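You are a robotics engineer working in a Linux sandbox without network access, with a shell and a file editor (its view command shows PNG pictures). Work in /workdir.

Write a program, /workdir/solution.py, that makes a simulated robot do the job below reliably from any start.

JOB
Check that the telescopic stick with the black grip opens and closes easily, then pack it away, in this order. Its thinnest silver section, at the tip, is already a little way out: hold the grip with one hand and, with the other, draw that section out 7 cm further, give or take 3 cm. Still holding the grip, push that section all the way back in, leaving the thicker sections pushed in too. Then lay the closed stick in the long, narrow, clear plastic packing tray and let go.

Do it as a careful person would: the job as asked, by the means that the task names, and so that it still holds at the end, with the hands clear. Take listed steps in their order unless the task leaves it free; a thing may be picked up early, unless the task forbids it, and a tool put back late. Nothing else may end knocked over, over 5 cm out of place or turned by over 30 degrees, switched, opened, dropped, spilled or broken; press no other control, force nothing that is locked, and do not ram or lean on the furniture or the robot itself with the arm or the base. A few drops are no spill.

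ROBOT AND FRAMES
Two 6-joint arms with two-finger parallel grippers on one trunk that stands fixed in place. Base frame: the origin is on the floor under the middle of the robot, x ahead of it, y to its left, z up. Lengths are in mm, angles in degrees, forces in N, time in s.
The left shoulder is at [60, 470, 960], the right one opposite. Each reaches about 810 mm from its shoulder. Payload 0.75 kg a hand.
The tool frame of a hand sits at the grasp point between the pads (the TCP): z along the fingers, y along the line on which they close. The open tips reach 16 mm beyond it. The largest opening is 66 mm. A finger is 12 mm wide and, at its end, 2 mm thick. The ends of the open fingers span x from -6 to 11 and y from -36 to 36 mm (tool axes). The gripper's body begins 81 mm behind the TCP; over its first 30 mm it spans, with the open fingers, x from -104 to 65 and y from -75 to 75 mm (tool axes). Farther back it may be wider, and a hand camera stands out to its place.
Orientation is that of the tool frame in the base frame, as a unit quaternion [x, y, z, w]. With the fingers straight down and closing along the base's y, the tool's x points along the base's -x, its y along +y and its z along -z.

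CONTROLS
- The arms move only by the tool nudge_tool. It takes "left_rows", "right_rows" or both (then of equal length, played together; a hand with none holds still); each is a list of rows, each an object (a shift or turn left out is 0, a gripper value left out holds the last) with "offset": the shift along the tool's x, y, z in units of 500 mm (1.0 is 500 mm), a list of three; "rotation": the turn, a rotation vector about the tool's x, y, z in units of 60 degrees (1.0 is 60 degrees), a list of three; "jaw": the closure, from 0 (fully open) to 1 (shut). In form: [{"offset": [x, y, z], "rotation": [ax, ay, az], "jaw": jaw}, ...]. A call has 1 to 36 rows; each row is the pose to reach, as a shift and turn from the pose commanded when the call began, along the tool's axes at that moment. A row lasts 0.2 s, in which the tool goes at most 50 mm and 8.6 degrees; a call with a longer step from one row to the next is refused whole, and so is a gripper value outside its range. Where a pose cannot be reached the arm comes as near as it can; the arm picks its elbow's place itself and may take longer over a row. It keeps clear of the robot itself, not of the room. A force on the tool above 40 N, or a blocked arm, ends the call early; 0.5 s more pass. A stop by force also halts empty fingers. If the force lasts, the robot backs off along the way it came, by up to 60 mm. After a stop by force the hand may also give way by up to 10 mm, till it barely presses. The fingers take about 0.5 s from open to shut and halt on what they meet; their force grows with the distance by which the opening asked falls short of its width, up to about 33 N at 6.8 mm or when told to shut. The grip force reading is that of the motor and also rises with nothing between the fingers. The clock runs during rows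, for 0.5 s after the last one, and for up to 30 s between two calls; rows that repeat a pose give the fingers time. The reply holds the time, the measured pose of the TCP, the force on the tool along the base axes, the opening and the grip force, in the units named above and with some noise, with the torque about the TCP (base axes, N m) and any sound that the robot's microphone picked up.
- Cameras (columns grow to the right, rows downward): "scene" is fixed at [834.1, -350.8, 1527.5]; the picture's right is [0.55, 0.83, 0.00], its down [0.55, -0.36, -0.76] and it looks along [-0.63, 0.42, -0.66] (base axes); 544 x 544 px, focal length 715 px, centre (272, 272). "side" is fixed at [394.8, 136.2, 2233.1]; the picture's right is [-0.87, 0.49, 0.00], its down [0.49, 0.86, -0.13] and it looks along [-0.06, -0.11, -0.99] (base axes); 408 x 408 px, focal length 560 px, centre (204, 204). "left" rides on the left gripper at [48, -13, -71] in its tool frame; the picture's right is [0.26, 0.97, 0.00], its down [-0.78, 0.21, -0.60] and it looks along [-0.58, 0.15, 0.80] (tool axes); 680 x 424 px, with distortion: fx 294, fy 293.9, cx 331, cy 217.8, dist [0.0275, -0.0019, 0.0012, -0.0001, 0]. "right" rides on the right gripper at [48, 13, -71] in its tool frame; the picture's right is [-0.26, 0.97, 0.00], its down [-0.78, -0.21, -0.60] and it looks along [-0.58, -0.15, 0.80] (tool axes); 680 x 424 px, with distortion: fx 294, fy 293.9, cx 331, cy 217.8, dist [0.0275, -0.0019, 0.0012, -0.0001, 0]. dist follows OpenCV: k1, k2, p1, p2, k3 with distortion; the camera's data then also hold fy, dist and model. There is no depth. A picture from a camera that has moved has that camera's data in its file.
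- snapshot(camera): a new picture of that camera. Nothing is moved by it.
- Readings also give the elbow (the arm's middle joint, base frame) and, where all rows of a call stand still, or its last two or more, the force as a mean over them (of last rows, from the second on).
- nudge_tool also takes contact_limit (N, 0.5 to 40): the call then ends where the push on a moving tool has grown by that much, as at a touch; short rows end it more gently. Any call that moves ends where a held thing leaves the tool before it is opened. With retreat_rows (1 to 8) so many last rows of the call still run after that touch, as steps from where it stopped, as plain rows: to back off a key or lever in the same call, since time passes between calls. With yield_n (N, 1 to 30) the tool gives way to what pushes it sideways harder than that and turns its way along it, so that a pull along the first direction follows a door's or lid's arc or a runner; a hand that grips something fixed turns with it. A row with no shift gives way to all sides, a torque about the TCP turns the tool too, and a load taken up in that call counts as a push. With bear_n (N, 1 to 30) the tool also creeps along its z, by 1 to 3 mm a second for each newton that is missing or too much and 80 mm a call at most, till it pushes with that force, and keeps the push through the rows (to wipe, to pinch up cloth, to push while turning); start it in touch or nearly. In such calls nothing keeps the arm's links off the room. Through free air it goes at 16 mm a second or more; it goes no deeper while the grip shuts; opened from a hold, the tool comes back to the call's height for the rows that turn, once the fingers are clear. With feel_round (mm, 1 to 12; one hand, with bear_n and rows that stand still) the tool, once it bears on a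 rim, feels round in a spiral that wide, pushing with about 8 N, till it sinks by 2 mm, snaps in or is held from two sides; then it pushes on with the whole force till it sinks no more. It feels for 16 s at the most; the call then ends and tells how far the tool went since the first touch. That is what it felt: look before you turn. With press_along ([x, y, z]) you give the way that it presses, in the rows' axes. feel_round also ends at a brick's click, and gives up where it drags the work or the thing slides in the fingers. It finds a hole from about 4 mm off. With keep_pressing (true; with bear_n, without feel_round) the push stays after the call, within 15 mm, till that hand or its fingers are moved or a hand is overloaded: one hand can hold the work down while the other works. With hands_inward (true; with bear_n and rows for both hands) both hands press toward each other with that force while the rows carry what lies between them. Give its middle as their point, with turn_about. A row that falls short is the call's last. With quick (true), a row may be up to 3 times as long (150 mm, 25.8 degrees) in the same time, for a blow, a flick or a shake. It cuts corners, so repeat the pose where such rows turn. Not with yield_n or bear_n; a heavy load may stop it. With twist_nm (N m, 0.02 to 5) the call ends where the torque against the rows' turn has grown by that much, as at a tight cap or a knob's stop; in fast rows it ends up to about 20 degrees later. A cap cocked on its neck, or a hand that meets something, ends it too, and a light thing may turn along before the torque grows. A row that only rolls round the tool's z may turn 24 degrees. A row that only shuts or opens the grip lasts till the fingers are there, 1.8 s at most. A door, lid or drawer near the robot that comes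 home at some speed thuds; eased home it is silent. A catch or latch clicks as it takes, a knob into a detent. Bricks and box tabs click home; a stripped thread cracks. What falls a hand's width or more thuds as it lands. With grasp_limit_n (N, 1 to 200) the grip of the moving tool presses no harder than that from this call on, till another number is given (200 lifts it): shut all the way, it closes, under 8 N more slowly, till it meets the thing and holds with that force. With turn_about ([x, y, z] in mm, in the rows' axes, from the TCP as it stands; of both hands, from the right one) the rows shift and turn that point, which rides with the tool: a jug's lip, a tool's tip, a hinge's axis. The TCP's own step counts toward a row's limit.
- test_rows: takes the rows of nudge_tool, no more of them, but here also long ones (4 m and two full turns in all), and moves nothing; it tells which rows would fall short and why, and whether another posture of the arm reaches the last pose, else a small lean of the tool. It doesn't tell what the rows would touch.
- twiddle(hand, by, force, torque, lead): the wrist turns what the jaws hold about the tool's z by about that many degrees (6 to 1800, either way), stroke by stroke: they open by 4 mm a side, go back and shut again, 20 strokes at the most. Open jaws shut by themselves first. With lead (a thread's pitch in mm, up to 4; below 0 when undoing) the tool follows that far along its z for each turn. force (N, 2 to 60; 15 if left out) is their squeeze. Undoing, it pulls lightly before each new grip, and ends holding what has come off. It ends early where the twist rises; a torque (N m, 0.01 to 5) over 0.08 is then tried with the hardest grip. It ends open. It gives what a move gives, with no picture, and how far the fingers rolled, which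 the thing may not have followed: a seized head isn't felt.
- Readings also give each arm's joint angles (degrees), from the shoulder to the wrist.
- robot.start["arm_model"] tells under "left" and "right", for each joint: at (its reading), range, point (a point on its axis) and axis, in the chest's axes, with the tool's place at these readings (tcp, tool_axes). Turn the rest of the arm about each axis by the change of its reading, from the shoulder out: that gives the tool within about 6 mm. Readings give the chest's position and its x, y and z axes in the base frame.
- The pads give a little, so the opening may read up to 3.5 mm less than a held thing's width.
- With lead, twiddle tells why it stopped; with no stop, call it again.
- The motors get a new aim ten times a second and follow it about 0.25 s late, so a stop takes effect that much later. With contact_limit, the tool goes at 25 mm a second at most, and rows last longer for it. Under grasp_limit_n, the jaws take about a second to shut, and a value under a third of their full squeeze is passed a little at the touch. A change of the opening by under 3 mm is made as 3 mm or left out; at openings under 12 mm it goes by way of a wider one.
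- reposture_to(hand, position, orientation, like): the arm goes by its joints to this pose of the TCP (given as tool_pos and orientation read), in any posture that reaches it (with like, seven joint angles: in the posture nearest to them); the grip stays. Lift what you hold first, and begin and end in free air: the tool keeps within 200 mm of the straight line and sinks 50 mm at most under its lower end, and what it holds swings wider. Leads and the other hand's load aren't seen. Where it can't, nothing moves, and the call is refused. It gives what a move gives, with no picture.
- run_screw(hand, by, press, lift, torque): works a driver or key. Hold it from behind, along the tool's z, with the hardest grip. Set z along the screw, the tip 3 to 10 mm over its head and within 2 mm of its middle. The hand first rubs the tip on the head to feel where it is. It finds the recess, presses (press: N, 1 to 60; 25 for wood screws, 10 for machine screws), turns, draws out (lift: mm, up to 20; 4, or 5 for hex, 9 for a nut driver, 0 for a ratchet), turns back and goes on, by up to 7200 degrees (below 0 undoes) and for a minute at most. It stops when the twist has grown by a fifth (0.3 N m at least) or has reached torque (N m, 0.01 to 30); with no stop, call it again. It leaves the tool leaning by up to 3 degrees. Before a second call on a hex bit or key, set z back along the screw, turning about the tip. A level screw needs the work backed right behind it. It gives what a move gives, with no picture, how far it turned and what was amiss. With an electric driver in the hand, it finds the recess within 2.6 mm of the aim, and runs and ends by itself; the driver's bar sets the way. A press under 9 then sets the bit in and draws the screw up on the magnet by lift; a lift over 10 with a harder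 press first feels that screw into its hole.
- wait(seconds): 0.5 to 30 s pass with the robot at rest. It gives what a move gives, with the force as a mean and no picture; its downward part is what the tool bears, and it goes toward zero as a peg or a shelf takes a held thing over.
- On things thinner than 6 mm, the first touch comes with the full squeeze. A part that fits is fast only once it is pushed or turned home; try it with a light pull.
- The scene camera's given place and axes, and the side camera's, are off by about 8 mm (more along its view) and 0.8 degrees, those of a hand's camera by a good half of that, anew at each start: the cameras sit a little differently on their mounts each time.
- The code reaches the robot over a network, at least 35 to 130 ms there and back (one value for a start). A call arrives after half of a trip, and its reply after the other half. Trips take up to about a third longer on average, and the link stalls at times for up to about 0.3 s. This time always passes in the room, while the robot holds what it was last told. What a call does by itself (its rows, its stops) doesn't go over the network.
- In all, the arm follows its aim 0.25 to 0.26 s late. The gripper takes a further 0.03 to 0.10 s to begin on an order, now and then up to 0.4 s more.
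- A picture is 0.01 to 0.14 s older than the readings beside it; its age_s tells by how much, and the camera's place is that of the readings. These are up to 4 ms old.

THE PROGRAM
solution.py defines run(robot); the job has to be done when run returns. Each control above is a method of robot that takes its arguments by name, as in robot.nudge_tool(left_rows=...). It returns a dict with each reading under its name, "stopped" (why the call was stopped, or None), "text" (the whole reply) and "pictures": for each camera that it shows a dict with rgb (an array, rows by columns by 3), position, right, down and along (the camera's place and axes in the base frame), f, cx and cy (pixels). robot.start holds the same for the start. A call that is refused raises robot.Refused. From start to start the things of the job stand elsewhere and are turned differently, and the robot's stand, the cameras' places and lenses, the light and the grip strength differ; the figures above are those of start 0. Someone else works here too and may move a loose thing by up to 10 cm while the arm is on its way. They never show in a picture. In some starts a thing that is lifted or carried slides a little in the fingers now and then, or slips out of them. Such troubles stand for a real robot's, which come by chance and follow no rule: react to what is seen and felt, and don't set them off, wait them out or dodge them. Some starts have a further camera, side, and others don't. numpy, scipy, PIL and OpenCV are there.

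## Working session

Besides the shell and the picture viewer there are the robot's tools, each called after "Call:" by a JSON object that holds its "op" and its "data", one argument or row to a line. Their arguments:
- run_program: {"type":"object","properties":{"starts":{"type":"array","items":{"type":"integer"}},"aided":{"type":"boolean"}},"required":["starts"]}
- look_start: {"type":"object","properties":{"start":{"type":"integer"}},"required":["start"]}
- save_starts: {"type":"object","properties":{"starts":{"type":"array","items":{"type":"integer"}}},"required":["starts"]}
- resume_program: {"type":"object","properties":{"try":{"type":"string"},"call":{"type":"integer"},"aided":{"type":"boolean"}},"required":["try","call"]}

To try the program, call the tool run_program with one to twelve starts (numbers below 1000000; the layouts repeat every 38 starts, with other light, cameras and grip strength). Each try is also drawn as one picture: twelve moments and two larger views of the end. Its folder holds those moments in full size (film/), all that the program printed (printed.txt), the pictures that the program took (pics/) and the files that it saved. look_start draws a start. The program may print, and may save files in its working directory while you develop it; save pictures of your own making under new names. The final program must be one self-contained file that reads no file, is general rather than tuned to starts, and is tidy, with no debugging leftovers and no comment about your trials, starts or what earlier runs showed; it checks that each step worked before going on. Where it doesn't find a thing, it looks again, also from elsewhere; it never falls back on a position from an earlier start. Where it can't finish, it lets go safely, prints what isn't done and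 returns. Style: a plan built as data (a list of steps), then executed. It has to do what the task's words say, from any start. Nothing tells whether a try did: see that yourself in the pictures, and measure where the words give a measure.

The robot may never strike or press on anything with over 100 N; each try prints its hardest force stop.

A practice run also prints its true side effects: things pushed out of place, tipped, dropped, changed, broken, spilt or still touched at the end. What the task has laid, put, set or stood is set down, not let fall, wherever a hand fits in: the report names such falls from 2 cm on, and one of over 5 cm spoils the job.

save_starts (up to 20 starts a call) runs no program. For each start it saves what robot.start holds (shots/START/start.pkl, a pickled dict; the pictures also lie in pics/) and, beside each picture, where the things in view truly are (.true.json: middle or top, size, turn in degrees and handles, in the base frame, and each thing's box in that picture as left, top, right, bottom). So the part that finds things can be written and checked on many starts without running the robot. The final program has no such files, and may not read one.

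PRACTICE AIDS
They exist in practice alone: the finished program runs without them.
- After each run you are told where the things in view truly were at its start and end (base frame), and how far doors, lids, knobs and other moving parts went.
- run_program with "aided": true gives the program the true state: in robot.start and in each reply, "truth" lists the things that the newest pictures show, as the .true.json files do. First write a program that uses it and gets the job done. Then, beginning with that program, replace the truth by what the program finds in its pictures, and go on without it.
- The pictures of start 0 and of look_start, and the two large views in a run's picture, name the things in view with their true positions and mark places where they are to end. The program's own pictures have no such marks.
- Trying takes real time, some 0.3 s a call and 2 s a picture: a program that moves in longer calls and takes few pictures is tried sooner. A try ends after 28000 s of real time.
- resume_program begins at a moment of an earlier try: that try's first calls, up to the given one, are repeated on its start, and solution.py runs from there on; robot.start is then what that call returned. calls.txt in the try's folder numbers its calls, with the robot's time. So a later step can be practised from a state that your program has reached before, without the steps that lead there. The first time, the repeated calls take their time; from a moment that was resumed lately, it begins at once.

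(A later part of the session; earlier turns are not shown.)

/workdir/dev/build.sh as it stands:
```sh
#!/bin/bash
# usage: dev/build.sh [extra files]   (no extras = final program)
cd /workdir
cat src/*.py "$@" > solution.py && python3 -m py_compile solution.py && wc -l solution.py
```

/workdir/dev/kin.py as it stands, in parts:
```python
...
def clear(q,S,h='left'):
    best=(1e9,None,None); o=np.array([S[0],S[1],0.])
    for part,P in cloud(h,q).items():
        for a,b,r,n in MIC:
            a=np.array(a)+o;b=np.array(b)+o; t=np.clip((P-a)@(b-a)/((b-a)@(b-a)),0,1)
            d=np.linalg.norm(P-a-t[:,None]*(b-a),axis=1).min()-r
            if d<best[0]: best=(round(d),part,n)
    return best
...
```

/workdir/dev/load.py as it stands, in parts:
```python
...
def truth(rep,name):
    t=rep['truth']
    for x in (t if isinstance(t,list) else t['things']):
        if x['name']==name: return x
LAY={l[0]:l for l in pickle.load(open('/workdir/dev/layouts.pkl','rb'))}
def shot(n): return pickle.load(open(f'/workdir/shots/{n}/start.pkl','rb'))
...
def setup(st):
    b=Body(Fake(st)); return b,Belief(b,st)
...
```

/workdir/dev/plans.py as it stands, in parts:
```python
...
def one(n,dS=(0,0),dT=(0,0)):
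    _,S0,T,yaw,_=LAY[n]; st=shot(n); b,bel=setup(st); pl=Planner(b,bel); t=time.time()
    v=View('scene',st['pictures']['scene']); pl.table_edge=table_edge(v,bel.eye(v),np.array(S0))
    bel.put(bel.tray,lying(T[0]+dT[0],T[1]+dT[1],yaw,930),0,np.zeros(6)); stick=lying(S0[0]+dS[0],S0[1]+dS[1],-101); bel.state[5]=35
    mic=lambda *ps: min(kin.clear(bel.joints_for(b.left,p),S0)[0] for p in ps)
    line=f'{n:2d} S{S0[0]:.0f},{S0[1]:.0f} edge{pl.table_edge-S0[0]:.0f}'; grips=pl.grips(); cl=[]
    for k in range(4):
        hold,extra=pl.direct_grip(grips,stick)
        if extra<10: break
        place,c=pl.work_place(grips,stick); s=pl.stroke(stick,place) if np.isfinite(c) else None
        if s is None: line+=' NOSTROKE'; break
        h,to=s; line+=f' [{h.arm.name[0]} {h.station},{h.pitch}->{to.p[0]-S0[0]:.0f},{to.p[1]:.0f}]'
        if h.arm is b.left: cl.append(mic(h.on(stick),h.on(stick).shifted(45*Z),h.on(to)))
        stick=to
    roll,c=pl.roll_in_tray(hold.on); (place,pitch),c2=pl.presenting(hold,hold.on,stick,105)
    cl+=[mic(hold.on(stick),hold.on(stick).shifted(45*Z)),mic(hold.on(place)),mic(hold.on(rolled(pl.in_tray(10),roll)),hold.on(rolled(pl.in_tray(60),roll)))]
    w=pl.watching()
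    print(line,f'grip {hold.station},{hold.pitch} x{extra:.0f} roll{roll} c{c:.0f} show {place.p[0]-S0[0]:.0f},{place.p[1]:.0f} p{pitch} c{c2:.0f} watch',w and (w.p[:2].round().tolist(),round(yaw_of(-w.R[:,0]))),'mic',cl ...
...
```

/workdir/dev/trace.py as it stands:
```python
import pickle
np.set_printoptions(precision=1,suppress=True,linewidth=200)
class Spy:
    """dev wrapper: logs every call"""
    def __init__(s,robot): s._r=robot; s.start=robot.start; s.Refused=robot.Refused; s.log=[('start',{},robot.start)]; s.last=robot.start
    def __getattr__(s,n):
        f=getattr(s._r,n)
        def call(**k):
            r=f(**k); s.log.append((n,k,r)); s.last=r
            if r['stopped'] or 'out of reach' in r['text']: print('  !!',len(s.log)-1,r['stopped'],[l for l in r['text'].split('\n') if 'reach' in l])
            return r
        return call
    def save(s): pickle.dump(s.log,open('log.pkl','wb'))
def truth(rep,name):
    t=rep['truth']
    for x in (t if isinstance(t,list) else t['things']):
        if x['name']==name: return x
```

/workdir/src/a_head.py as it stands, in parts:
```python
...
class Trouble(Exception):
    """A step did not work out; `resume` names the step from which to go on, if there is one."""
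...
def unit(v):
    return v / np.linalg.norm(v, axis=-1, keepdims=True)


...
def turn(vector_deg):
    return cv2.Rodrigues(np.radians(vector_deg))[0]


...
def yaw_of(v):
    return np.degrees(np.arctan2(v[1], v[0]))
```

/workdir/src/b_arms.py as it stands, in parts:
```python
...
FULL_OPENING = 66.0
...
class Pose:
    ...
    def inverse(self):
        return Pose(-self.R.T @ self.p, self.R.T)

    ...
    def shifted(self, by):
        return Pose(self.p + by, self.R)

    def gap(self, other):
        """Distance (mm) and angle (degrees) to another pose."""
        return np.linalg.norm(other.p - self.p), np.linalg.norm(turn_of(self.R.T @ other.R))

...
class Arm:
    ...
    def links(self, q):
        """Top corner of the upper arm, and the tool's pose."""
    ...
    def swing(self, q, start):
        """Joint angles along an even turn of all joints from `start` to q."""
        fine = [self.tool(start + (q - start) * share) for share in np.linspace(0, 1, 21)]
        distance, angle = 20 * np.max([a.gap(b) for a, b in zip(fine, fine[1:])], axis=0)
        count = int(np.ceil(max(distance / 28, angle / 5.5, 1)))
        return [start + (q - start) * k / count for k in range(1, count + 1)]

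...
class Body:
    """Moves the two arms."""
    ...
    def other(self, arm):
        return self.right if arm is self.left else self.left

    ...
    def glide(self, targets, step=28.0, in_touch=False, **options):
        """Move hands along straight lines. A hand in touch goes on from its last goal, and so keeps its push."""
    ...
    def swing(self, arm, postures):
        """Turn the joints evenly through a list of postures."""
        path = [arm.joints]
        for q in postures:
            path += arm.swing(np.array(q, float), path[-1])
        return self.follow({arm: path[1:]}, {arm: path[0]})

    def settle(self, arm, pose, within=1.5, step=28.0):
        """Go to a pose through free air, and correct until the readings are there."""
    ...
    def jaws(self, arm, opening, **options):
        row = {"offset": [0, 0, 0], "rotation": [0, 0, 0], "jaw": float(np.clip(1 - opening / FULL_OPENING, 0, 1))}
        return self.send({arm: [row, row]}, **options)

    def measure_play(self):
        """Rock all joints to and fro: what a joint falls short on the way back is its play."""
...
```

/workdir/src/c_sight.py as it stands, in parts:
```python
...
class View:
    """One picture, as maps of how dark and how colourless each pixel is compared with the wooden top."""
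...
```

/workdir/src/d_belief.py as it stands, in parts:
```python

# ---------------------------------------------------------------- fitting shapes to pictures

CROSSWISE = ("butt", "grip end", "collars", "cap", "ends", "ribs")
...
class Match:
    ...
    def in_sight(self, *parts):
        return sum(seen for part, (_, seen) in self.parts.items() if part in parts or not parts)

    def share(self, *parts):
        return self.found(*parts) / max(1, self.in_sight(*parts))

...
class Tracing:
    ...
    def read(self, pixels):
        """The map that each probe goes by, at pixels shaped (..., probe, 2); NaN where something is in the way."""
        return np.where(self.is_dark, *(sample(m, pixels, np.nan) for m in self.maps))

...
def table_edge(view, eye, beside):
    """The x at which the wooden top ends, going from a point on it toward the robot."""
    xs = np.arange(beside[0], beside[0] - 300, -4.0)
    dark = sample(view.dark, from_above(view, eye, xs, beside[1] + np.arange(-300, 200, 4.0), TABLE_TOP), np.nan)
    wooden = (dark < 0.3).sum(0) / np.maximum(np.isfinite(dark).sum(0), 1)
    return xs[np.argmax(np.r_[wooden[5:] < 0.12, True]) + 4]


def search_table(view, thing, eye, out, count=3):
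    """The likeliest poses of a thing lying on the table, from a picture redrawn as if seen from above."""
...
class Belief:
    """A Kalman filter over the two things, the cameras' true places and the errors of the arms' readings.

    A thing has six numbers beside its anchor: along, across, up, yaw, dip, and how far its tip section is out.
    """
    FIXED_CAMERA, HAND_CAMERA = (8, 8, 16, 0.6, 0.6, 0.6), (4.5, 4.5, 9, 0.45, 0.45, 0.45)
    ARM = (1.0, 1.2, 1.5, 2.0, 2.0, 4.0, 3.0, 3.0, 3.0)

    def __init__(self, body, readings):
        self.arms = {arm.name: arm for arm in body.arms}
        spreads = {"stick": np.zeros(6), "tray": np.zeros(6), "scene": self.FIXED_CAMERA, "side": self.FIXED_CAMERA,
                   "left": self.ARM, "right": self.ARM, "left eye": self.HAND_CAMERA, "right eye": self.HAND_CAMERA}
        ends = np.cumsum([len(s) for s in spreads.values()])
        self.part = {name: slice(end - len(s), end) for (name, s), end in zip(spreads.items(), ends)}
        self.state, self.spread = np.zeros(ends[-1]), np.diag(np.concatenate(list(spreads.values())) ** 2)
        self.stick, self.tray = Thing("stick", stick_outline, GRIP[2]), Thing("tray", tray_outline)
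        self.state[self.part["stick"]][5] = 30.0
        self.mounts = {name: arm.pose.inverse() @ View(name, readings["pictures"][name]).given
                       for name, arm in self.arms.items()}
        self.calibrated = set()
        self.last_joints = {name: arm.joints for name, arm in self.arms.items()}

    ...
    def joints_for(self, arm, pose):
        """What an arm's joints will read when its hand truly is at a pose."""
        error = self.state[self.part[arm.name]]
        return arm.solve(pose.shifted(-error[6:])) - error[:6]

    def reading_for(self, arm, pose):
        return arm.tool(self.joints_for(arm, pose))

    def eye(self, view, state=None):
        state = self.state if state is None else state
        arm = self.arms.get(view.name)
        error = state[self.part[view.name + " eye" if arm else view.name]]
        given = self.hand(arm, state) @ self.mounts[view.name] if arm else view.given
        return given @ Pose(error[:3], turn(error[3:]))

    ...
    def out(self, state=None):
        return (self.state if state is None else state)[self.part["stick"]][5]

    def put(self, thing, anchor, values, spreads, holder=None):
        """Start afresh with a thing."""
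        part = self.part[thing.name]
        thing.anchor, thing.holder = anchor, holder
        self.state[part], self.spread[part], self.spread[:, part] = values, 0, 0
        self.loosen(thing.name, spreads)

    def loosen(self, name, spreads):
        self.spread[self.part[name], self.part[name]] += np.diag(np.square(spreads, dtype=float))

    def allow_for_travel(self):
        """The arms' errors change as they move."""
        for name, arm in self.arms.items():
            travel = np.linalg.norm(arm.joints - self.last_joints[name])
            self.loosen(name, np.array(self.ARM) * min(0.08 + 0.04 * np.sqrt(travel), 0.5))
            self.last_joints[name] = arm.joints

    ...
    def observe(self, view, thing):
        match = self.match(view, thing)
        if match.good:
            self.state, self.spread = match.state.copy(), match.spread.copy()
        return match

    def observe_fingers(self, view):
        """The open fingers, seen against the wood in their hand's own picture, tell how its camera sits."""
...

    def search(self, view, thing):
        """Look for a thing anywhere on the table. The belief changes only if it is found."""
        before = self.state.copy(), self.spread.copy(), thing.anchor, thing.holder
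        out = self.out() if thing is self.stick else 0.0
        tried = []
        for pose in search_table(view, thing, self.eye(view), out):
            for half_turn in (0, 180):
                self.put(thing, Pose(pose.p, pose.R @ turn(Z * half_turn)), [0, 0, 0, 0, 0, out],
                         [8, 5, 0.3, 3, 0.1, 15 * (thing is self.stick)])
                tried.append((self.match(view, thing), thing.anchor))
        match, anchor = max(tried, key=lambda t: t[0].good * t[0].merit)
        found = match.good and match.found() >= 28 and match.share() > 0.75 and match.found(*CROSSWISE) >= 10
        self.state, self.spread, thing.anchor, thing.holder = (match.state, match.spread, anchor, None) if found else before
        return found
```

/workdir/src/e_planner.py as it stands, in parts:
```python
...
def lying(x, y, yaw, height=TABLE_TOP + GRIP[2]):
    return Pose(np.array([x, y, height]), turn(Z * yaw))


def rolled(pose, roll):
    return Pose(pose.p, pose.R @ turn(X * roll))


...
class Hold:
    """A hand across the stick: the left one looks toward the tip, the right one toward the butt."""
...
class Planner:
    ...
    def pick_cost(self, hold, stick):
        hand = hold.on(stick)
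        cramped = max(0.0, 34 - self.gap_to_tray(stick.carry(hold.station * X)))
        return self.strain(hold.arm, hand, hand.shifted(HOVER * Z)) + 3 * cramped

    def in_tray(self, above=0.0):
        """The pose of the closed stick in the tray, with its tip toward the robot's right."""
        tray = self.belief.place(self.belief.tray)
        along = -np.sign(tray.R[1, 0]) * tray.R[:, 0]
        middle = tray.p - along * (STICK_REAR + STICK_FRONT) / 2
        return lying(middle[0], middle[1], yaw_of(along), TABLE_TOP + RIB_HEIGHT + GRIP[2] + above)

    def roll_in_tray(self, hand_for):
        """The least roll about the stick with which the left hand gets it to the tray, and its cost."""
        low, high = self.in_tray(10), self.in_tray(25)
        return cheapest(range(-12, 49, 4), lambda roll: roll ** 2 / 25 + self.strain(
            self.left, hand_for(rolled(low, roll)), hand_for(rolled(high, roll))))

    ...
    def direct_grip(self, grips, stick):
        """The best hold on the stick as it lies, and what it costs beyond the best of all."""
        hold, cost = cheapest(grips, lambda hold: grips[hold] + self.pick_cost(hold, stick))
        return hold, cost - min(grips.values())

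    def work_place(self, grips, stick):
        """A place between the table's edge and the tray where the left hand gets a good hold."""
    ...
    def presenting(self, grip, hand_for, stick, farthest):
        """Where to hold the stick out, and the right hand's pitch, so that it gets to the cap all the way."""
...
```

View /workdir/start0/pics/000_scene.png

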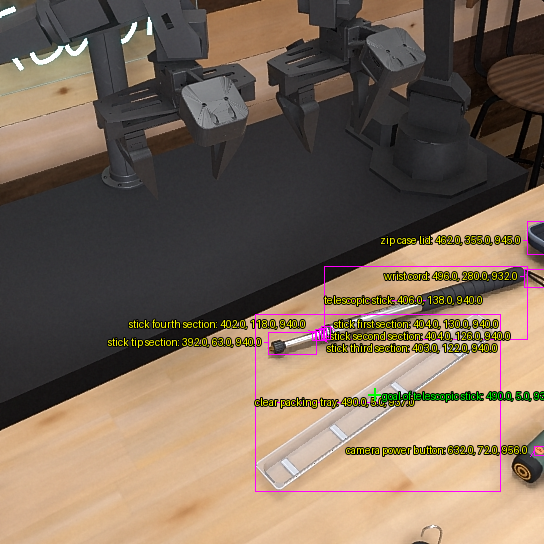

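```bash
cd /workdir && python3 - <<'EOF'
import re
s=open('src/d_belief.py').read()
i=s.index('    def search(self, view, thing):')
s=s[:i]+'''    def keep(self):
        return self.state.copy(), self.spread.copy(), [(thing, thing.anchor, thing.holder) for thing in (self.stick, self.tray)]

    def restore(self, kept):
        self.state, self.spread = kept[0].copy(), kept[1].copy()
        for thing, thing.anchor, thing.holder in kept[2]:
            pass

    def search(self, view, thing):
        """Look for a thing anywhere on the table, and put it roughly where it is found."""
        before, tried = self.keep(), []
        for pose in search_table(view, thing, self.eye(view), self.out() * (thing is self.stick)):
            for half_turn in (0, 180):
                self.restore(before)
                self.put(thing, Pose(pose.p, pose.R @ turn(Z * half_turn)), 0, [8, 5, 1.5 * (thing is self.stick), 3, 0.1, 15])
                tried.append((self.match(view, thing), self.keep()))
        match, kept = max(tried, key=lambda t: t[0].good * t[0].merit)
        found = match.good and match.found() >= 28 and match.share() > 0.75 and match.found(*CROSSWISE) >= 10
        self.restore(kept if found else before)
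        return found

    def update(self, views, thing):
        """Try in turn that a thing has stayed, has been nudged, or lies elsewhere, and keep what suits the pictures best.

        Gives the good matches by camera.
        """
        def guesses():
            if thing.anchor is not None:
                for spreads in self.SLIPS if thing.holder else self.NUDGES:
                    self.loosen(thing.name, spreads)
                    yield views
            for first in [] if thing.holder else views:
                if self.search(first, thing):
                    yield sorted(views, key=lambda view: view is not first)

        before = self.keep()
        best = 0.0, before, {}
        for rank, ordered in enumerate(guesses()):
            matches = {view.name: self.observe(view, thing) for view in ordered}
            good = {name: match for name, match in matches.items() if match.good}
            merit = sum(match.found() + 2 * match.found(*CROSSWISE) for match in good.values()) / (1 + 0.1 * rank)
            if merit > best[0]:
                best = merit, self.keep(), good
            if good and not any(match.missing for match in matches.values()):
                break
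            self.restore(before)
        self.restore(best[1])
        return best[2]
'''
s=s.replace('''        for thing, thing.anchor, thing.holder in kept[2]:
            pass
''','''        for thing, anchor, holder in kept[2]:
            thing.anchor, thing.holder = anchor, holder
''')
s=s.replace('''    def put(self, thing, anchor, values, spreads, holder=None):
        """Start afresh with a thing."""
        part = self.part[thing.name]
        thing.anchor, thing.holder = anchor, holder
        self.state[part], self.spread[part], self.spread[:, part] = values, 0, 0
        self.loosen(thing.name, spreads)
''','''    def put(self, thing, anchor, station, spreads, holder=None):
        """Start afresh with a thing, its anchor lying at a station along it."""
        part = self.part[thing.name]
        thing.anchor, thing.holder = anchor, holder
        self.state[part][:5], self.spread[part], self.spread[:, part] = [-station, 0, 0, 0, 0], 0, 0
        self.loosen(thing.name, spreads)

    def expect_out(self, out, spread):
        self.state[self.part["stick"]][5] = out
        self.loosen("stick", [0, 0, 0, 0, 0, spread])
''')
s=s.replace('''        self.state[self.part["stick"]][5] = 30.0
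''','''        self.expect_out(30.0, 15)
''')
s=s.replace('''    ARM = (1.0, 1.2, 1.5, 2.0, 2.0, 4.0, 3.0, 3.0, 3.0)
''','''    ARM = (1.0, 1.2, 1.5, 2.0, 2.0, 4.0, 3.0, 3.0, 3.0)
    NUDGES = (0.3, 0.3, 0.05, 0.1, 0.02, 0.2), (7, 7, 1, 3, 0.5, 3)
    SLIPS = (0.8, 0.1, 0.4, 0.2, 0.7, 0.3), (9, 0.5, 3, 2, 6, 8)
''')
open('src/d_belief.py','w').write(s)
EOF
cat > src/f_job.py <<'EOF'


# ---------------------------------------------------------------- the job

RIGHT_READY = (20, 0, 92, 19, 81, -72)
LEFT_READY, LEFT_ASIDE = (57, 38, 42, 0, 92, -33), (85, 38, 42, 0, 92, -5)
FOLDED = (-54, 166, -80, 92, 0)
# A left hand that starts beyond the microphone folds back and turns round behind it.
BEHIND_MICROPHONE = [(-70, -30, 120, 0, 95, -20), (-75, -45, 145, -60, 85, 0), (-75, *FOLDED), (104, *FOLDED),
                     (104, -5, 125, -80, 92, 0), (98, 12, 98, -80, 92, 0), (80, 28, 66, -75, 88, 0), (58, 36, 45, -35, 85, -10)]
NARROW_OPENING = 44.0


def radius_at(station):
    return GRIP[2] if station < GRIP[1] else TUBE_RADIUS if station < COLLARS[0] else CAP[2]


class Job:
    def __init__(self, robot):
        self.robot, self.body = robot, Body(robot)
        self.left, self.right = self.body.arms
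        self.belief = Belief(self.body, robot.start)
        self.stick, self.tray = self.belief.stick, self.belief.tray
        self.planner = Planner(self.body, self.belief)
        self.fixed_cameras = [name for name in ("scene", "side") if name in robot.start["pictures"]]
        self.first_out = self.grip = self.cap_pitch = None
        self.tried_out = False

    # ---- looking

    def pictures(self, *arms):
        self.belief.allow_for_travel()
        names = [arm.name for arm in arms] + self.fixed_cameras
        views = [View(name, self.robot.snapshot(camera=name)["pictures"][name]) for name in names]
        for view in views[:len(arms)]:
            self.belief.observe_fingers(view)
        return views

    def look(self, *arms):
        """Look with the fixed cameras and those of some hands; gives the good matches of the stick and of the tray."""
        views = self.pictures(*arms)
        return self.belief.update(views, self.stick), self.belief.update(views, self.tray)

    def stick_place(self):
        return self.belief.place(self.stick)

    def hand_for(self, place):
        """Where the hand that holds the stick has to be for the stick to be at a place."""
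        return place @ self.stick_place().inverse() @ self.belief.hand(self.stick.holder)

    # ---- moving

    def insist(self, arm, motion):
        """Make a motion, going on after a stop or two."""
        for _ in range(3):
            stopped = motion()
            self.check_hold()
            if not stopped:
                return
        raise Trouble(f"the {arm.name} arm was stopped ({stopped})", "find")

    def check_hold(self):
        if self.stick.holder and self.stick.holder.width < 10:
            self.let_go()
            raise Trouble("the stick slipped out of the fingers", "find")

    def move(self, arm, pose, within=1.5, step=28.0):
        """Take a hand along a straight line to where it truly is to be."""
        self.insist(arm, lambda: self.body.settle(arm, self.belief.reading_for(arm, pose), within, step))

    def rise(self, arm):
        hand = self.belief.hand(arm)
        missing = TABLE_TOP + 50 - hand.p[2]
        if missing > 6:
            self.move(arm, hand.shifted(missing * Z), within=8)

    def travel(self, arm, *postures):
        """Lift an empty hand clear of the things, and turn its joints to a posture."""
        self.rise(arm)
        if np.abs(arm.joints - postures[-1]).max() > 3:
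            self.insist(arm, lambda: self.body.swing(arm, postures))

    def clear_away(self, arm):
        self.travel(arm, LEFT_ASIDE if arm is self.left else RIGHT_READY)

    # ---- handling the stick

    def reach(self, hold):
        """Bring an open hand down around the stick, looking and correcting on the way."""
        arm, planned = hold.arm, self.stick_place()
        if self.belief.hand(arm).gap(hold.on(planned))[0] > 20:
            self.travel(arm, self.belief.joints_for(arm, hold.on(planned).shifted(HOVER * Z)))
            self.body.jaws(arm, FULL_OPENING)
            heights = HOVER, 14, 0
        else:
            heights = (0,)
        for height in heights:
            for _ in range(4):
                self.move(arm, hold.on(self.stick_place()).shifted(height * Z), within=1.5 + height / 12)
                seen, _ = self.look(arm)
                if arm.name not in seen:
                    raise Trouble(f"the {arm.name} hand does not see the stick", "find")
                if planned.gap(self.stick_place())[0] > 30:
                    raise Trouble("the stick has been moved", "find")
                distance, angle = self.belief.hand(arm).gap(hold.on(self.stick_place()).shifted(height * Z))
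                if distance < 2.2 + height / 6 and angle < 2.5 + height / 6:
                    break
            if arm.width > NARROW_OPENING + 5:
                self.body.jaws(arm, NARROW_OPENING)

    def close_on(self, hold):
        self.reach(hold)
        self.body.jaws(hold.arm, 0)
        if not -4 < hold.arm.width - 2 * radius_at(hold.station) < 3:
            self.body.jaws(hold.arm, NARROW_OPENING)
            raise Trouble(f"the {hold.arm.name} hand did not get hold of the stick", "find")

    def take(self, hold):
        """Grasp the lying stick, which the pads then centre and align."""
        self.close_on(hold)
        held = self.belief.hand(hold.arm).inverse() @ self.stick_place()
        along, across = unit(held.R[:, 0] * [1, 0, 1]), np.sign(held.R[1, 1]) * Y
        anchor = Pose(held.carry(hold.station * X) * [1, 0, 1], np.column_stack([along, across, np.cross(along, across)]))
        self.belief.put(self.stick, anchor, hold.station, [2, 0.4, 1.5, 0.6, 1.0, 0.5], hold.arm)

    def let_go(self, opening=NARROW_OPENING, height=TABLE_TOP + GRIP[2]):
        arm, place = self.stick.holder, self.stick_place()
        self.belief.put(self.stick, lying(*place.p[:2], yaw_of(place.R[:, 0]), height), 0, [4, 4, 0.5, 1.5, 0.3, 0.5])
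        self.body.jaws(arm, opening)

    def carry(self, place, height):
        """Take the held stick up to a height, level, and over to a place."""
        arm, here = self.stick.holder, self.stick_place()
        self.move(arm, self.hand_for(here.shifted((height - here.p[2]) * Z)), within=4, step=14)
        self.move(arm, self.hand_for(place.shifted((height - place.p[2]) * Z)), within=4, step=18)

    def set_down(self, place):
        self.carry(place, max(self.stick_place().p[2], place.p[2] + 6))
        self.move(self.stick.holder, self.hand_for(place), within=3, step=10)
        self.let_go()

    def slide_tip(self, goal, tolerance, beyond=0.0):
        """With the right hand on the cap, slide the tip section until it is seen to be `goal` mm out."""
        for attempt in range(5):
            self.close_on(Hold(self.right, CAP_STATION + self.belief.out(), self.cap_pitch))
            way = goal - self.belief.out() - beyond * (1 + attempt / 2)
            hand = self.belief.hand(self.right).shifted(way * self.stick_place().R[:, 0])
            self.body.glide({self.right: self.belief.reading_for(self.right, hand)}, step=7)
            self.body.jaws(self.right, NARROW_OPENING)
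            self.check_hold()
            self.belief.expect_out(goal, 3 + abs(way) / 6)
            self.belief.loosen("stick", [2, 0, 0.5, 0.5, 1.5, 0])
            seen, _ = self.look(self.right, self.left)
            if any(match.found("cap") >= 4 for match in seen.values()) and abs(self.belief.out() - goal) < tolerance:
                return
        raise Trouble(f"the tip section stays {self.belief.out():.0f} mm out instead of {goal:.0f} mm")

    # ---- the steps

    def get_ready(self):
        self.travel(self.right, RIGHT_READY)
        self.travel(self.left, *(BEHIND_MICROPHONE if self.left.joints[0] < 0 else []), LEFT_READY)
        self.body.measure_play()

    def find(self):
        if self.stick.holder:
            self.put_back()
        for arm in self.body.arms[::-1]:
            self.clear_away(arm)
        views = self.pictures()
        for thing in (self.stick, self.tray):
            if not self.belief.update(views, thing):
                raise Trouble(f"the {thing.name} is not to be seen")
        if self.first_out is None:
            self.first_out = self.belief.out()
            self.planner.table_edge = table_edge(views[0], self.belief.eye(views[0]), self.stick_place().p)

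    def put_back(self):
        self.clear_away(self.body.other(self.stick.holder))
        here = self.stick_place()
        self.set_down(lying(*here.p[:2], yaw_of(here.R[:, 0])))

    def fetch(self):
        for _ in range(6):
            grips, here = self.planner.grips(), self.stick_place()
            self.grip, extra = self.planner.direct_grip(grips, here)
            if extra < 10:
                return
            place, cost = self.planner.work_place(grips, here)
            stroke = self.planner.stroke(here, place) if np.isfinite(cost) else None
            if stroke is None or here.gap(stroke[1])[0] < 8:
                break
            hold, place = stroke
            self.clear_away(self.body.other(hold.arm))
            self.take(hold)
            self.set_down(place)
            self.rise(hold.arm)
            self.look(hold.arm)
        if not np.isfinite(extra):
            raise Trouble("the stick cannot be brought within reach of both hands")

    def take_grip(self):
        self.clear_away(self.right)
        self.take(self.grip)

    def hold_out(self):
        (place, self.cap_pitch), cost = self.planner.presenting(self.grip, self.hand_for, self.stick_place(), self.first_out + DRAW)
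        if not np.isfinite(cost):
            raise Trouble("the right hand cannot get to the tip")
        self.carry(place, CARRY_HEIGHT)
        self.look(self.left, self.right)

    def draw_tip(self):
        if not self.tried_out:
            if self.belief.out() > self.first_out + 10:
                self.slide_tip(self.first_out, 8)
            self.slide_tip(self.first_out + DRAW, 10)

    def push_tip(self):
        if not self.tried_out or self.belief.out() > 1.5:
            self.slide_tip(0.0, 1.5, beyond=7)
        self.tried_out = True

    def pack(self):
        watching = self.planner.watching()
        self.move(self.right, self.belief.hand(self.right).shifted(HOVER * Z), within=8)
        self.travel(self.right, self.belief.joints_for(self.right, watching) if watching else RIGHT_READY)
        self.look(self.left, self.right)
        roll, cost = self.planner.roll_in_tray(self.hand_for)
        if not np.isfinite(cost):
            raise Trouble("the tray is out of reach with this hold", "find")
        self.carry(rolled(self.planner.in_tray(), roll), CARRY_HEIGHT + 5)
        ends = np.outer([STICK_REAR, STICK_FRONT], X)
        for above, tolerance in ((22, 4.0), (11 + roll / 8, 2.0)):
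            for _ in range(6):
                self.look(self.left, self.right)
                place = rolled(self.planner.in_tray(above), roll)
                if np.abs(place.inverse().carry(self.stick_place().carry(ends)) - ends).max() < tolerance:
                    break
                self.move(self.left, self.hand_for(place), within=1.0, step=10)
        self.let_go(self.left.width + 9, self.planner.in_tray().p[2])
        self.rise(self.left)

    def check(self):
        self.look(self.left, self.right)
        for arm in self.body.arms[::-1]:
            self.clear_away(arm)


PLAN = [
    ("ready", "bring both hands over the table", Job.get_ready),
    ("find", "find the stick and the tray", Job.find),
    ("fetch", "bring the stick within reach of both hands", Job.fetch),
    ("grip", "take the black grip in the left hand", Job.take_grip),
    ("offer", "hold the tip out to the right hand", Job.hold_out),
    ("draw", "draw the tip section out by 7 cm", Job.draw_tip),
    ("push", "push the tip section all the way in", Job.push_tip),
    ("pack", "lay the stick in the tray", Job.pack),
    ("check", "see that the stick lies in the tray, and clear the hands away", Job.check),
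]
SETBACKS_ALLOWED = 8


def run(robot):
    job, names = Job(robot), [name for name, _, _ in PLAN]
    index = setbacks = 0
    while index < len(PLAN):
        _, purpose, action = PLAN[index]
        try:
            action(job)
            index += 1
        except (Trouble, robot.Refused) as trouble:
            print(f"Could not {purpose}: {trouble}.")
            setbacks += 1
            if getattr(trouble, "resume", None) is None or setbacks > SETBACKS_ALLOWED:
                print("Not done: " + "; ".join(purpose for _, purpose, _ in PLAN[index:]) + ".")
                return
            index = min(index, names.index(trouble.resume))
    print("The stick has been tried and lies in the tray.")
EOF
cat > dev/hook.py <<'EOF'

# ---- dev hook
import traceback
def _show(m): return f"{'' if m.good else 'BAD '}{m.found()}/{m.in_sight()} x{m.found(*CROSSWISE)}/{m.in_sight(*CROSSWISE)} c{m.contrast:.2f} s{m.surprise:.1f}"
_run=run; _obs=Belief.observe; _upd=Belief.update; _R=[None]; _L=[]
def _observe(self,view,thing):
    m=_obs(self,view,thing); _L.append(f'{view.name}:{_show(m)}'); return m
Belief.observe=_observe
def _truth(name):
    for e in _R[0].log[::-1][:5]:
        if 'truth' in e[2]:
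            x=truth(e[2],name)
            if x: return x
def _update(self,views,thing):
    _L.clear(); r=_upd(self,views,thing); s=''
    if thing.anchor is not None:
        P=self.place(thing); s=f'{P.p} yaw{yaw_of(P.R[:,0]):.1f}'
        if thing is self.stick: s+=f' dip{-np.degrees(np.arcsin(P.R[2,0])):.1f} out{self.out():.1f}'
        t=_truth('telescopic stick' if thing is self.stick else 'clear packing tray')
        if t:
            s+=f' |T {np.array(t["centre"],float)} yaw{t["yaw"]}'
            tip=_truth('stick tip section') if thing is self.stick else None
            if tip: d=np.array(tip['centre'],float)-t['centre']; s+=f' tip{np.linalg.norm(d):.1f} dz{d[2]:.1f}'
    print(f'   #{len(_R[0].log)-1} {thing.name} {s}\n        '+' | '.join(_L)); return r
Belief.update=_update
def _wrap(cls,name):
    f=getattr(cls,name)
    def g(self,*a,**k):
        def d(x): return f'{x.arm.name} {x.station:.0f} p{x.pitch}' if isinstance(x,Hold) else f'{x.p}' if isinstance(x,Pose) else x.name if isinstance(x,Arm) else str(x)
        print(f' > #{len(_R[0].log)-1} {name}',*map(d,a)); r=f(self,*a,**k)
        if name in('close_on',): print('   width',a[0].arm.width)
        return r
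    setattr(cls,name,g)
for _n in ('close_on','let_go','carry','slide_tip'): _wrap(Job,_n)
_mv=Job.move
def _move(self,arm,pose,*a,**k):
    n=len(_R[0].log); _mv(self,arm,pose,*a,**k); h=self.belief.hand(arm); l=_R[0].log[-1][2]
    print(f'   #{len(_R[0].log)-1} move {arm.name} {pose.p} miss{h.p-pose.p} {h.gap(pose)[1]:.1f}deg n{len(_R[0].log)-n} F{np.array(l[arm.name+"_ft_force"])} elbow{arm.links(arm.joints)[0][2]:.0f}')
Job.move=_move
def _step(name,f):
    def g(job):
        t=[e[2]['time_s'] for e in _R[0].log if 'time_s' in e[2]][-1]
        print(f'== {name} #{len(_R[0].log)-1} t{t} cal{sorted(job.belief.calibrated)}'); f(job)
    return g
PLAN=[(n,p,_step(n,f)) for n,p,f in PLAN]
def run(robot):
    import io,contextlib
    _R[0]=robot=Spy(robot); buf=io.StringIO()
    try:
        with contextlib.redirect_stdout(buf):
            try: _run(robot)
            except Exception: traceback.print_exc(file=buf)
    finally:
        open('dbg.txt','w').write(buf.getvalue()); robot.save()
        print('\n'.join(l for l in buf.getvalue().split('\n') if not l.startswith(('   ',' > ','== ')) )[-1500:])
EOF
sed -i 's/bel.put(bel.tray,lying(T\[0\]+dT\[0\],T\[1\]+dT\[1\],yaw,930),0,np.zeros(6))/bel.put(bel.tray,lying(T[0]+dT[0],T[1]+dT[1],yaw,930),0,np.zeros(6))/' dev/plans.py
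cat > dev/findtest.py <<'EOF'
exec(open('/workdir/dev/load.py').read())
for n in LAY:
    _,S0,T,yaw,_=LAY[n]; st=shot(n); b,bel=setup(st); t=time.time()
    vs=[View(c,st['pictures'][c]) for c in ('scene','side') if c in st['pictures']]
    a=bel.update(vs,bel.stick); c=bel.update(vs,bel.tray)
    if not(a and c): print(n,'FAIL',list(a),list(c)); continue
    P=bel.place(bel.stick); Q=bel.place(bel.tray)
    print(n,len(vs),list(a),list(c),P.p-S0,f'{yaw_of(P.R[:,0]):.1f} out {bel.out():.1f}',Q.p[:2]-T[:2],f'edge {table_edge(vs[0],bel.eye(vs[0]),P.p)-P.p[0]:.0f} {time.time()-t:.1f}s')
EOF
python3 dev/findtest.py
```

```text
0 2 ['scene', 'side'] ['scene', 'side'] [9.6 8.9 0. ] -101.1 out 34.6 [8.6 7.8] edge -104 2.0s
1 2 ['scene', 'side'] ['scene', 'side'] [ 0.4 -6.4 -0.2] -100.6 out 35.0 [ 1.3 -5.9] edge -104 1.9s
2 2 ['scene', 'side'] ['scene', 'side'] [ 7.8 -1.4 -0.4] -100.7 out 34.8 [ 7.8 -1.2] edge -104 1.9s
4 2 ['scene', 'side'] ['scene', 'side'] [12.1 -6.5 -0.6] -101.7 out 34.4 [10.4 -8.9] edge -104 1.9s
5 2 ['scene', 'side'] ['scene', 'side'] [16.8 -0.2 -0.2] -101.1 out 34.4 [15.4 -1.5] edge -104 1.9s
6 2 ['scene', 'side'] ['scene', 'side'] [ -0.7 -10.2   0.5] -100.5 out 35.0 [  0.7 -10.3] edge -104 1.9s
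7 2 ['scene', 'side'] ['scene', 'side'] [-13.8  -6.2   0.9] -101.0 out 35.5 [-13.9  -6.2] edge -104 1.9s
8 2 ['scene', 'side'] ['scene', 'side'] [ 1.3  0.4 -0.1] -100.9 out 35.3 [0.9 0.8] edge -100 1.8s
10 2 ['scene', 'side'] ['scene', 'side'] [14.4  9.7 -0.6] -101.0 out 35.2 [14.6  8.3] edge -108 1.8s
11 2 ['scene', 'side'] ['scene', 'side'] [-2.1 -1.7 -0. ] -100.7 out 34.9 [-1.7 -1. ] edge -104 1.9s
12 2 ['scene', 'side'] ['scene', 'side'] [-10.    3.2  -0.2] -100.8 out 33.7 [-9.7  2.6] edge -104 1.8s
13 2 ['scene', 'side'] ['scene', 'side'] [-3.9  5.6  0.1] -100.7 out 34.8 [-3.8  6.5] edge -104 1.8s
14 2 ['scene', 'side'] ['scene', 'side'] [-4.6 -1.5  0.2] -101.0 out 35.3 [-5.  -2.4] edge -104 2.0s
16 2 ['scene', 'side'] ['scene', 'side'] [-8.  -0.3  0.4] -100.9 out 35.0 [-8.2 -1. ] edge -104 1.8s
17 2 ['scene', 'side'] ['scene', 'side'] [28.2 -3.1 -1. ] -100.8 out 34.8 [28.  -3.6] edge -100 1.8s
19 2 ['scene', 'side'] ['scene', 'side'] [ 4.1 -5.1 -0.1] -101.2 out 35.1 [ 3.3 -6.8] edge -104 1.8s
20 2 ['scene', 'side'] ['scene', 'side'] [-4.7 13.6  0.7] -100.6 out 34.9 [-4.  14.4] edge -104 1.9s
21 2 ['scene', 'side'] ['scene', 'side'] [5.  9.2 0.7] -100.6 out 35.0 [6.1 9. ] edge -108 1.8s
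22 2 ['scene', 'side'] ['scene', 'side'] [-17.9  -5.4   1.2] -101.1 out 35.4 [-18.3  -6.2] edge -108 1.8s
23 2 ['scene', 'side'] ['scene', 'side'] [2.9 0.1 0.2] -100.8 out 34.7 [2.8 0.8] edge -104 1.9s
24 2 ['scene', 'side'] ['scene', 'side'] [  9.8 -12.2  -0.2] -100.6 out 34.5 [  9.9 -12.2] edge -104 1.9s
25 2 ['scene', 'side'] ['scene', 'side'] [1.1 7.6 0.5] -100.9 out 34.9 [1.1 6.8] edge -104 1.9s
26 2 ['scene', 'side'] ['scene', 'side'] [16.7 16.7 -0. ] -100.4 out 35.1 [18.9 16.5] edge -108 1.8s
28 2 ['scene', 'side'] ['scene', 'side'] [-16.5 -10.8   0.6] -101.1 out 35.1 [-16.7 -11.6] edge -104 1.9s
29 2 ['scene', 'side'] ['scene', 'side'] [ 1.7 -4.8 -0. ] -100.9 out 34.7 [ 2.8 -5.1] edge -104 1.8s
30 2 ['scene', 'side'] ['scene', 'side'] [ 5.4 -7.1 -0.3] -101.2 out 34.8 [ 4.8 -8. ] edge -104 1.8s
31 2 ['scene', 'side'] ['scene', 'side'] [14.3 -8.3 -0.5] -100.5 out 34.8 [14.6 -8. ] edge -100 1.9s
32 2 ['scene', 'side'] ['scene', 'side'] [-8.3  4.5  1. ] -100.9 out 34.6 [-9.   3.8] edge -104 1.8s
33 2 ['scene', 'side'] ['scene', 'side'] [ 1.8 -2.2 -0.5] -101.2 out 35.2 [-0. -3.] edge -104 1.9s
34 2 ['scene', 'side'] ['scene', 'side'] [-6.   5.   0.3] -101.3 out 35.2 [-6.5  3.9] edge -108 2.0s
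35 2 ['scene', 'side'] ['scene', 'side'] [-8.2  5.2  0.1] -100.8 out 35.0 [-8.1  4.6] edge -104 1.9s
36 2 ['scene', 'side'] ['scene', 'side'] [ -0.3 -12.8   0.9] -100.8 out 35.1 [ -0.5 -11.6] edge -104 2.0s
37 2 ['scene', 'side'] ['scene', 'side'] [-0.9 -0.9 -0.5] -101.0 out 35.2 [-1.4 -0.6] edge -104 2.0s
39 2 ['scene', 'side'] ['scene', 'side'] [ 8.7  5.1 -0.3] -101.0 out 35.1 [8.1 5.4] edge -104 1.9s
```

```bash
cd /workdir && python3 - <<'EOF'
s=open('src/f_job.py').read()
s=s.replace('''        arm, planned = hold.arm, self.stick_place()
''','''        arm, planned, anchor = hold.arm, self.stick_place(), self.stick.anchor
        planned_cost = self.planner.pick_cost(hold, planned)
''')
s=s.replace('''                if planned.gap(self.stick_place())[0] > 30:
                    raise Trouble("the stick has been moved", "find")
''','''                if not self.stick.holder and (self.stick.anchor is not anchor
                                              or self.planner.pick_cost(hold, self.stick_place()) > planned_cost + 12):
                    raise Trouble("the stick lies elsewhere than it was thought to", "fetch")
''')
open('src/f_job.py','w').write(s)
EOF
dev/build.sh dev/trace.py dev/hook.py
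```

```text
1225 solution.py
```

Call:
{"op": "run_program", "data": {
  "starts": [8],
  "aided": true
}}

```text
start 8: the program ran to its end; ended at 127 s after 173 calls; force stops 5, the hardest at 40 N; side effects: none; picture: runs/009_start8/film.png
truly, at the start (base frame, mm): telescopic stick middle [456.0, 189.0, 940.0], turned -79.0 degrees; stick tip section middle [442.0, 113.0, 940.0], slid to 35.0 (shut 0.0, open 218.0); clear packing tray middle [542.0, 72.0, 937.0], turned 89.0 degrees; stick fourth section middle [452.0, 168.0, 940.0], slid to 0.0 (shut 0.0, open 218.0); stick third section middle [453.0, 172.0, 940.0], slid to 0.0 (shut 0.0, open 218.0); stick second section middle [454.0, 176.0, 940.0], slid to 0.0 (shut 0.0, open 218.0); stick first section middle [454.0, 180.0, 940.0], slid to 0.0 (shut 0.0, open 218.0); wrist cord middle [546.0, 331.0, 932.0]; zip case lid middle [512.0, 406.0, 945.0], turned to 167.3 degrees (shut 0.0, open 178.0); lid pocket cord middle [516.0, 407.0, 950.0]; white charging lead middle [495.0, 425.0, 940.0]; lid pocket cord middle [532.0, 409.0, 950.0]; lid pocket cord middle [545.0, 410.0, 950.0]; quick start card middle [546.0, 410.0, 943.0], turned 95.0 degrees; lid pocket cord middle [558.0, 411.0, 950.0]; small white plug middle [553.0, 421.0, 944.0], turned 95.0 degrees
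truly, at the end (base frame, mm): telescopic stick middle [542.0, 88.0, 945.0], turned 0.0 degrees; stick tip section middle [542.0, 46.0, 945.0], slid to 0.0 (shut 0.0, open 218.0); clear packing tray middle [541.0, 72.0, 937.0], turned 90.0 degrees; mirror tip middle [695.0, -125.0, 952.0], turned 68.0 degrees; magnet tip middle [710.0, -80.0, 956.0], turned 63.0 degrees; practice wall middle [510.0, -660.0, 1080.0], turned 90.0 degrees; practice drain pipe middle [748.0, -440.0, 990.0], turned 90.0 degrees; stick fourth section middle [542.0, 67.0, 945.0], slid to 0.0 (shut 0.0, open 218.0); stick third section middle [542.0, 71.0, 945.0], slid to 0.0 (shut 0.0, open 218.0); stick second section middle [542.0, 75.0, 945.0], slid to 0.0 (shut 0.0, open 218.0); stick first section middle [542.0, 79.0, 945.0], slid to 0.0 (shut 0.0, open 218.0); hook tip middle [695.0, -35.0, 960.0], turned 59.0 degrees; meter pin cover middle [707.0, -576.0, 942.0], turned 100.0 degrees
truly, parts that move: stick tip section slides from 0 (shut) to 218 (open) mm: 35 at the start, -0 to 96.4 on the way, 0 at the end; stick fourth section slides from 0 (shut) to 218 (open) mm: 0 at the start, 0 to 0.5 on the way, 0 at the end; stick third section slides from 0 (shut) to 218 (open) mm: 0 at the start, 0 to 0.4 on the way, 0 at the end; stick second section slides from 0 (shut) to 218 (open) mm: 0 at the start, 0 to 0.4 on the way, 0 at the end; stick first section slides from 0 (shut) to 218 (open) mm: 0 at the start, 0 to 0.3 on the way, 0 at the end; zip case lid turns from 0 (shut) to 178 (open) degrees: 167.3 at the start, 167.3 to 167.3 on the way, 167.3 at the end; camera power button slides from 0 (shut) to 2 (open) mm: -0 at the start, -0 to -0 on the way, -0 at the end; camera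 light button slides from 0 (shut) to 2 (open) mm: -0 at the start, -0 to -0 on the way, -0 at the end
  !! 134 stopped in row 1 (left hand): the force on the tool passed its limit at 40 N (the readings are from after the stop); the commanded pose is now the measured one []
  !! 137 stopped in row 1 (left hand): the force on the tool passed its limit at 40 N (the readings are from after the stop); the commanded pose is now the measured one []
  !! 150 stopped in row 2 (left hand): the force on the tool passed its limit at 40 N (the readings are from after the stop); the commanded pose is now the measured one []
  !! 157 stopped in row 1 (left hand): the force on the tool passed its limit at 40 N (the readings are from after the stop); the commanded pose is now the measured one []
  !! 165 stopped in row 2 (left hand): the force on the tool passed its limit at 40 N (the readings are from after the stop); the commanded pose is now the measured one []
The stick has been tried and lies in the tray.
```

```bash
cd /workdir && grep -v '^        ' runs/009_start8/dbg.txt | grep -v ' tray \[' | cut -c1-170
```

```text
== ready #0 t0.0 cal[]
== find #4 t10.3 cal[]
   #7 stick [457.  188.5 940.2] yaw-100.9 dip0.0 out35.1 |T [456. 189. 940.] yaw-79.0 tip77.3 dz0.0
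== fetch #7 t12.9 cal[]
 > #7 close_on right 118 p32
   #11 move right [434.1  68.4 983.3] miss[0.  0.6 3.6] 0.8deg n2 F[ 5.3  6.8 -3.7] elbow1164
   #14 stick [457.1 188.9 939.8] yaw-100.9 dip0.0 out35.3 |T [456. 189. 940.] yaw-79.0 tip77.3 dz0.0
   #17 move right [433.6  67.7 962.3] miss[-0.5 -0.3  0.7] 0.2deg n2 F[21.7 26.4  3.8] elbow1167
   #20 stick [457.  188.6 939.9] yaw-100.9 dip0.0 out35.4 |T [456. 189. 940.] yaw-79.0 tip77.3 dz0.0
   #25 move right [433.7  67.7 948.3] miss[1.1 0.1 4.6] 0.4deg n5 F[-20.1 -22.7  -5. ] elbow1168
   #28 stick [457.  188.7 939.8] yaw-100.9 dip0.0 out35.4 |T [456. 189. 940.] yaw-79.0 tip77.3 dz0.0
   #29 move right [433.7  67.8 948.3] miss[ 1.  -0.   0.9] 0.3deg n1 F[5.3 6.  6.7] elbow1168
   #32 stick [457.  188.8 939.8] yaw-100.9 dip-0.0 out35.4 |T [456. 189. 940.] yaw-79.0 tip77.3 dz0.0
   width 15.4
 > #33 carry [467.3  38.  940.1] 946.15
   #38 move right [434.5  67.2 953.1] miss[-0.8  0.7 -0.2] 0.5deg n5 F[-2.2 -3.2  1. ] elbow1167
   #40 move right [467.3 -85.8 953. ] miss[ 0.3 -1.2 -1.6] 0.6deg n2 F[ -1.6   0.  -10.4] elbow1221
   #41 move right [467.3 -85.8 947. ] miss[0.2 0.4 2. ] 0.7deg n1 F[8.5 5.1 3. ] elbow1221
 > #41 let_go
   #43 move right [467.2 -84.9 980. ] miss[0.2 1.1 3.5] 0.4deg n1 F[-0.6 -1.2 -8.7] elbow1225
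   #46 stick [466.3  39.  940.2] yaw-88.9 dip-0.1 out35.4 |T [465.  39. 941.] yaw-2.0 tip77.0 dz0.0
== grip #46 t42.8 cal['right']
 > #47 close_on left -30 p16
   #52 move left [465.7  71.8 984.1] miss[-1.7  0.9  0.2] 0.5deg n3 F[ 25.3 -21.    6.6] elbow1199
   #55 stick [477.8  51.1 940.2] yaw-88.8 dip0.1 out35.4 |T [477.  51. 941.] yaw1.0 tip77.0 dz0.0
   #56 move left [478.5  83.4 985.2] miss[ 0.7  0.6 -1.3] 0.2deg n1 F[-23.7  18.3  -8.4] elbow1192
   #59 stick [478.9  50.8 941.1] yaw-88.9 dip0.2 out35.3 |T [477.  51. 941.] yaw1.0 tip77.0 dz0.0
   #61 move left [478.2  83.3 964.1] miss[-1.4 -0.2  1.3] 0.4deg n1 F[ 27.3 -20.    5.5] elbow1194
   #64 stick [478.8  50.7 941. ] yaw-88.9 dip0.2 out35.3 |T [477.  51. 941.] yaw1.0 tip77.0 dz0.0
   #65 move left [478.2  83.2 950. ] miss[0.1 0.5 0.5] 0.5deg n1 F[ 2.5 -2.8 -6. ] elbow1196
   #68 stick [478.8  50.6 941. ] yaw-88.9 dip0.2 out35.3 |T [477.  51. 941.] yaw1.0 tip77.0 dz0.0
   width 20.3
== offer #69 t60.4 cal['left', 'right']
 > #69 carry [472.3  50.7 963. ] 963.0
   #70 move left [478.7  84.6 973.5] miss[ 0.6 -0.5 -0.2] 0.4deg n1 F[ -3.3   2.5 -10.8] elbow1196
   #72 move left [472.3  84.6 973.4] miss[-1.  -0.7  0.2] 0.1deg n2 F[ 26.  -21.6   3.2] elbow1199
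   #76 stick [470.8  50.4 963.4] yaw-90.1 dip-0.1 out35.3 |T [469.  50. 963.] yaw0.0 tip76.0 dz1.0
== draw #76 t63.0 cal['left', 'right']
 > #76 slide_tip 105.30355283498139 10
 > #76 close_on right 196 p16
   #80 move right [ 470.7 -148.9 1008.2] miss[ 0.  -0.7 -0.7] 0.1deg n2 F[13.8  8.5  1.5] elbow1230
   #83 stick [470.4  50.3 964.5] yaw-90.2 dip-0.0 out35.3 |T [469.  50. 965.] yaw0.0 tip77.0 dz0.0
   #86 move right [ 470.4 -148.7  988.6] miss[ 1.9  0.3 -0.9] 0.2deg n2 F[-18.6 -11.7  -6.4] elbow1228
   #89 stick [470.1  50.2 965. ] yaw-90.1 dip-0.1 out35.2 |T [468.  50. 965.] yaw0.0 tip77.0 dz1.0
   #91 move right [ 469.9 -148.7  974.4] miss[ 0.9  0.4 -0. ] 0.4deg n2 F[-1.7 -0.4 -9.4] elbow1229
   #94 stick [470.1  50.1 965.7] yaw-90.1 dip-0.1 out35.2 |T [468.  50. 966.] yaw0.0 tip77.0 dz0.0
   width 13.0
   #101 stick [468.8  48.3 967. ] yaw-89.7 dip-0.2 out97.8 |T [467.  48. 967.] yaw1.0 tip139.0 dz0.0
== push #101 t79.6 cal['left', 'right']
 > #101 slide_tip 0.0 1.5
 > #101 close_on right 259 p16
   #103 move right [ 469.9 -213.   976.5] miss[-0.4  1.2  0. ] 0.3deg n2 F[2.1 0.1 4.6] elbow1243
   #106 stick [469.   48.6 967.6] yaw-89.7 dip-0.1 out97.8 |T [467.  49. 968.] yaw1.0 tip140.0 dz0.0
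   width 13.0
   #113 stick [471.   51.5 968.6] yaw-89.8 dip-0.0 out3.1 |T [469.  51. 969.] yaw0.0 tip45.0 dz0.0
 > #113 close_on right 164 p16
   #115 move right [ 471.4 -115.4  977.8] miss[-0.8  0.4 -0.5] 0.4deg n2 F[ 0.1 -1.3 -7.4] elbow1219
   #118 stick [470.8  51.4 969.1] yaw-89.9 dip-0.1 out3.3 |T [469.  51. 969.] yaw0.0 tip45.0 dz0.0
   width 13.0
   #125 stick [470.8  51.3 970.5] yaw-89.8 dip-1.2 out-0.6 |T [469.  51. 971.] yaw1.0 tip41.0 dz1.0
== pack #125 t94.6 cal['left', 'right']
   #126 move right [ 471.5 -101.7 1018.5] miss[-1.2  0.3 -0.2] 0.2deg n1 F[-20.6 -16.   -9. ] elbow1214
   #131 stick [470.6  51.  971.3] yaw-89.9 dip-1.2 out-0.0 |T [469.  51. 971.] yaw1.0 tip42.0 dz1.0
 > #131 carry [543.6  87.3 942.9] 968.0
   #132 move left [470.8  84.3 977.6] miss[-0.2 -0.2  3.9] 0.2deg n1 F[-6.8  6.2 -7.9] elbow1203
  !! 134 stopped in row 1 (left hand): the force on the tool passed its limit at 40 N (the readings are from after the stop); the commanded pose is now the measured one [
  !! 137 stopped in row 1 (left hand): the force on the tool passed its limit at 40 N (the readings are from after the stop); the commanded pose is now the measured one [
   #141 move left [543.6 120.3 978.2] miss[-0.3 -0.6 -3.2] 0.3deg n9 F[-11.6   8.1  -2.2] elbow1159
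   #145 stick [542.8  87.3 964.8] yaw-90.8 dip0.3 out-0.1 |T [541.  88. 964.] yaw-1.0 tip42.0 dz0.0
   #149 stick [542.9  87.2 964.8] yaw-90.8 dip0.4 out-0.1 |T [541.  88. 964.] yaw-1.0 tip42.0 dz0.0
  !! 150 stopped in row 2 (left hand): the force on the tool passed its limit at 40 N (the readings are from after the stop); the commanded pose is now the measured one [
   #152 move left [543.8 120.1 964.5] miss[ 0.8  0.2 -0.3] 0.2deg n3 F[ 2.4 -2.7 -8.8] elbow1164
   #156 stick [544.8  87.7 955.3] yaw-90.6 dip-0.2 out-0.0 |T [543.  88. 955.] yaw0.0 tip42.0 dz0.0
  !! 157 stopped in row 1 (left hand): the force on the tool passed its limit at 40 N (the readings are from after the stop); the commanded pose is now the measured one [
   #160 move left [543.3 119.9 964.5] miss[ 0.6  0.4 -0. ] 0.2deg n4 F[ 31.  -19.1   3. ] elbow1164
   #164 stick [544.   87.4 954.2] yaw-90.5 dip-0.0 out0.1 |T [542.  88. 953.] yaw0.0 tip42.0 dz0.0
 > #164 let_go 29.3 942.85
  !! 165 stopped in row 2 (left hand): the force on the tool passed its limit at 40 N (the readings are from after the stop); the commanded pose is now the measured one [
   #166 move left [543.6 119.9 980. ] miss[ 0.   0.1 -7.6] 0.3deg n1 F[-29.5  18.2  -9. ] elbow1162
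== check #166 t118.5 cal['left', 'right']
   #170 stick [543.5  87.2 943.6] yaw-90.5 dip0.0 out-0.0 |T [542.  88. 945.] yaw0.0 tip42.0 dz0.0
   #172 move left [543.3 120.9 980. ] miss[ 0.1 -0.1 -1. ] 0.1deg n1 F[-28.9  17.8 -10.2] elbow1158
The stick has been tried and lies in the tray.
```

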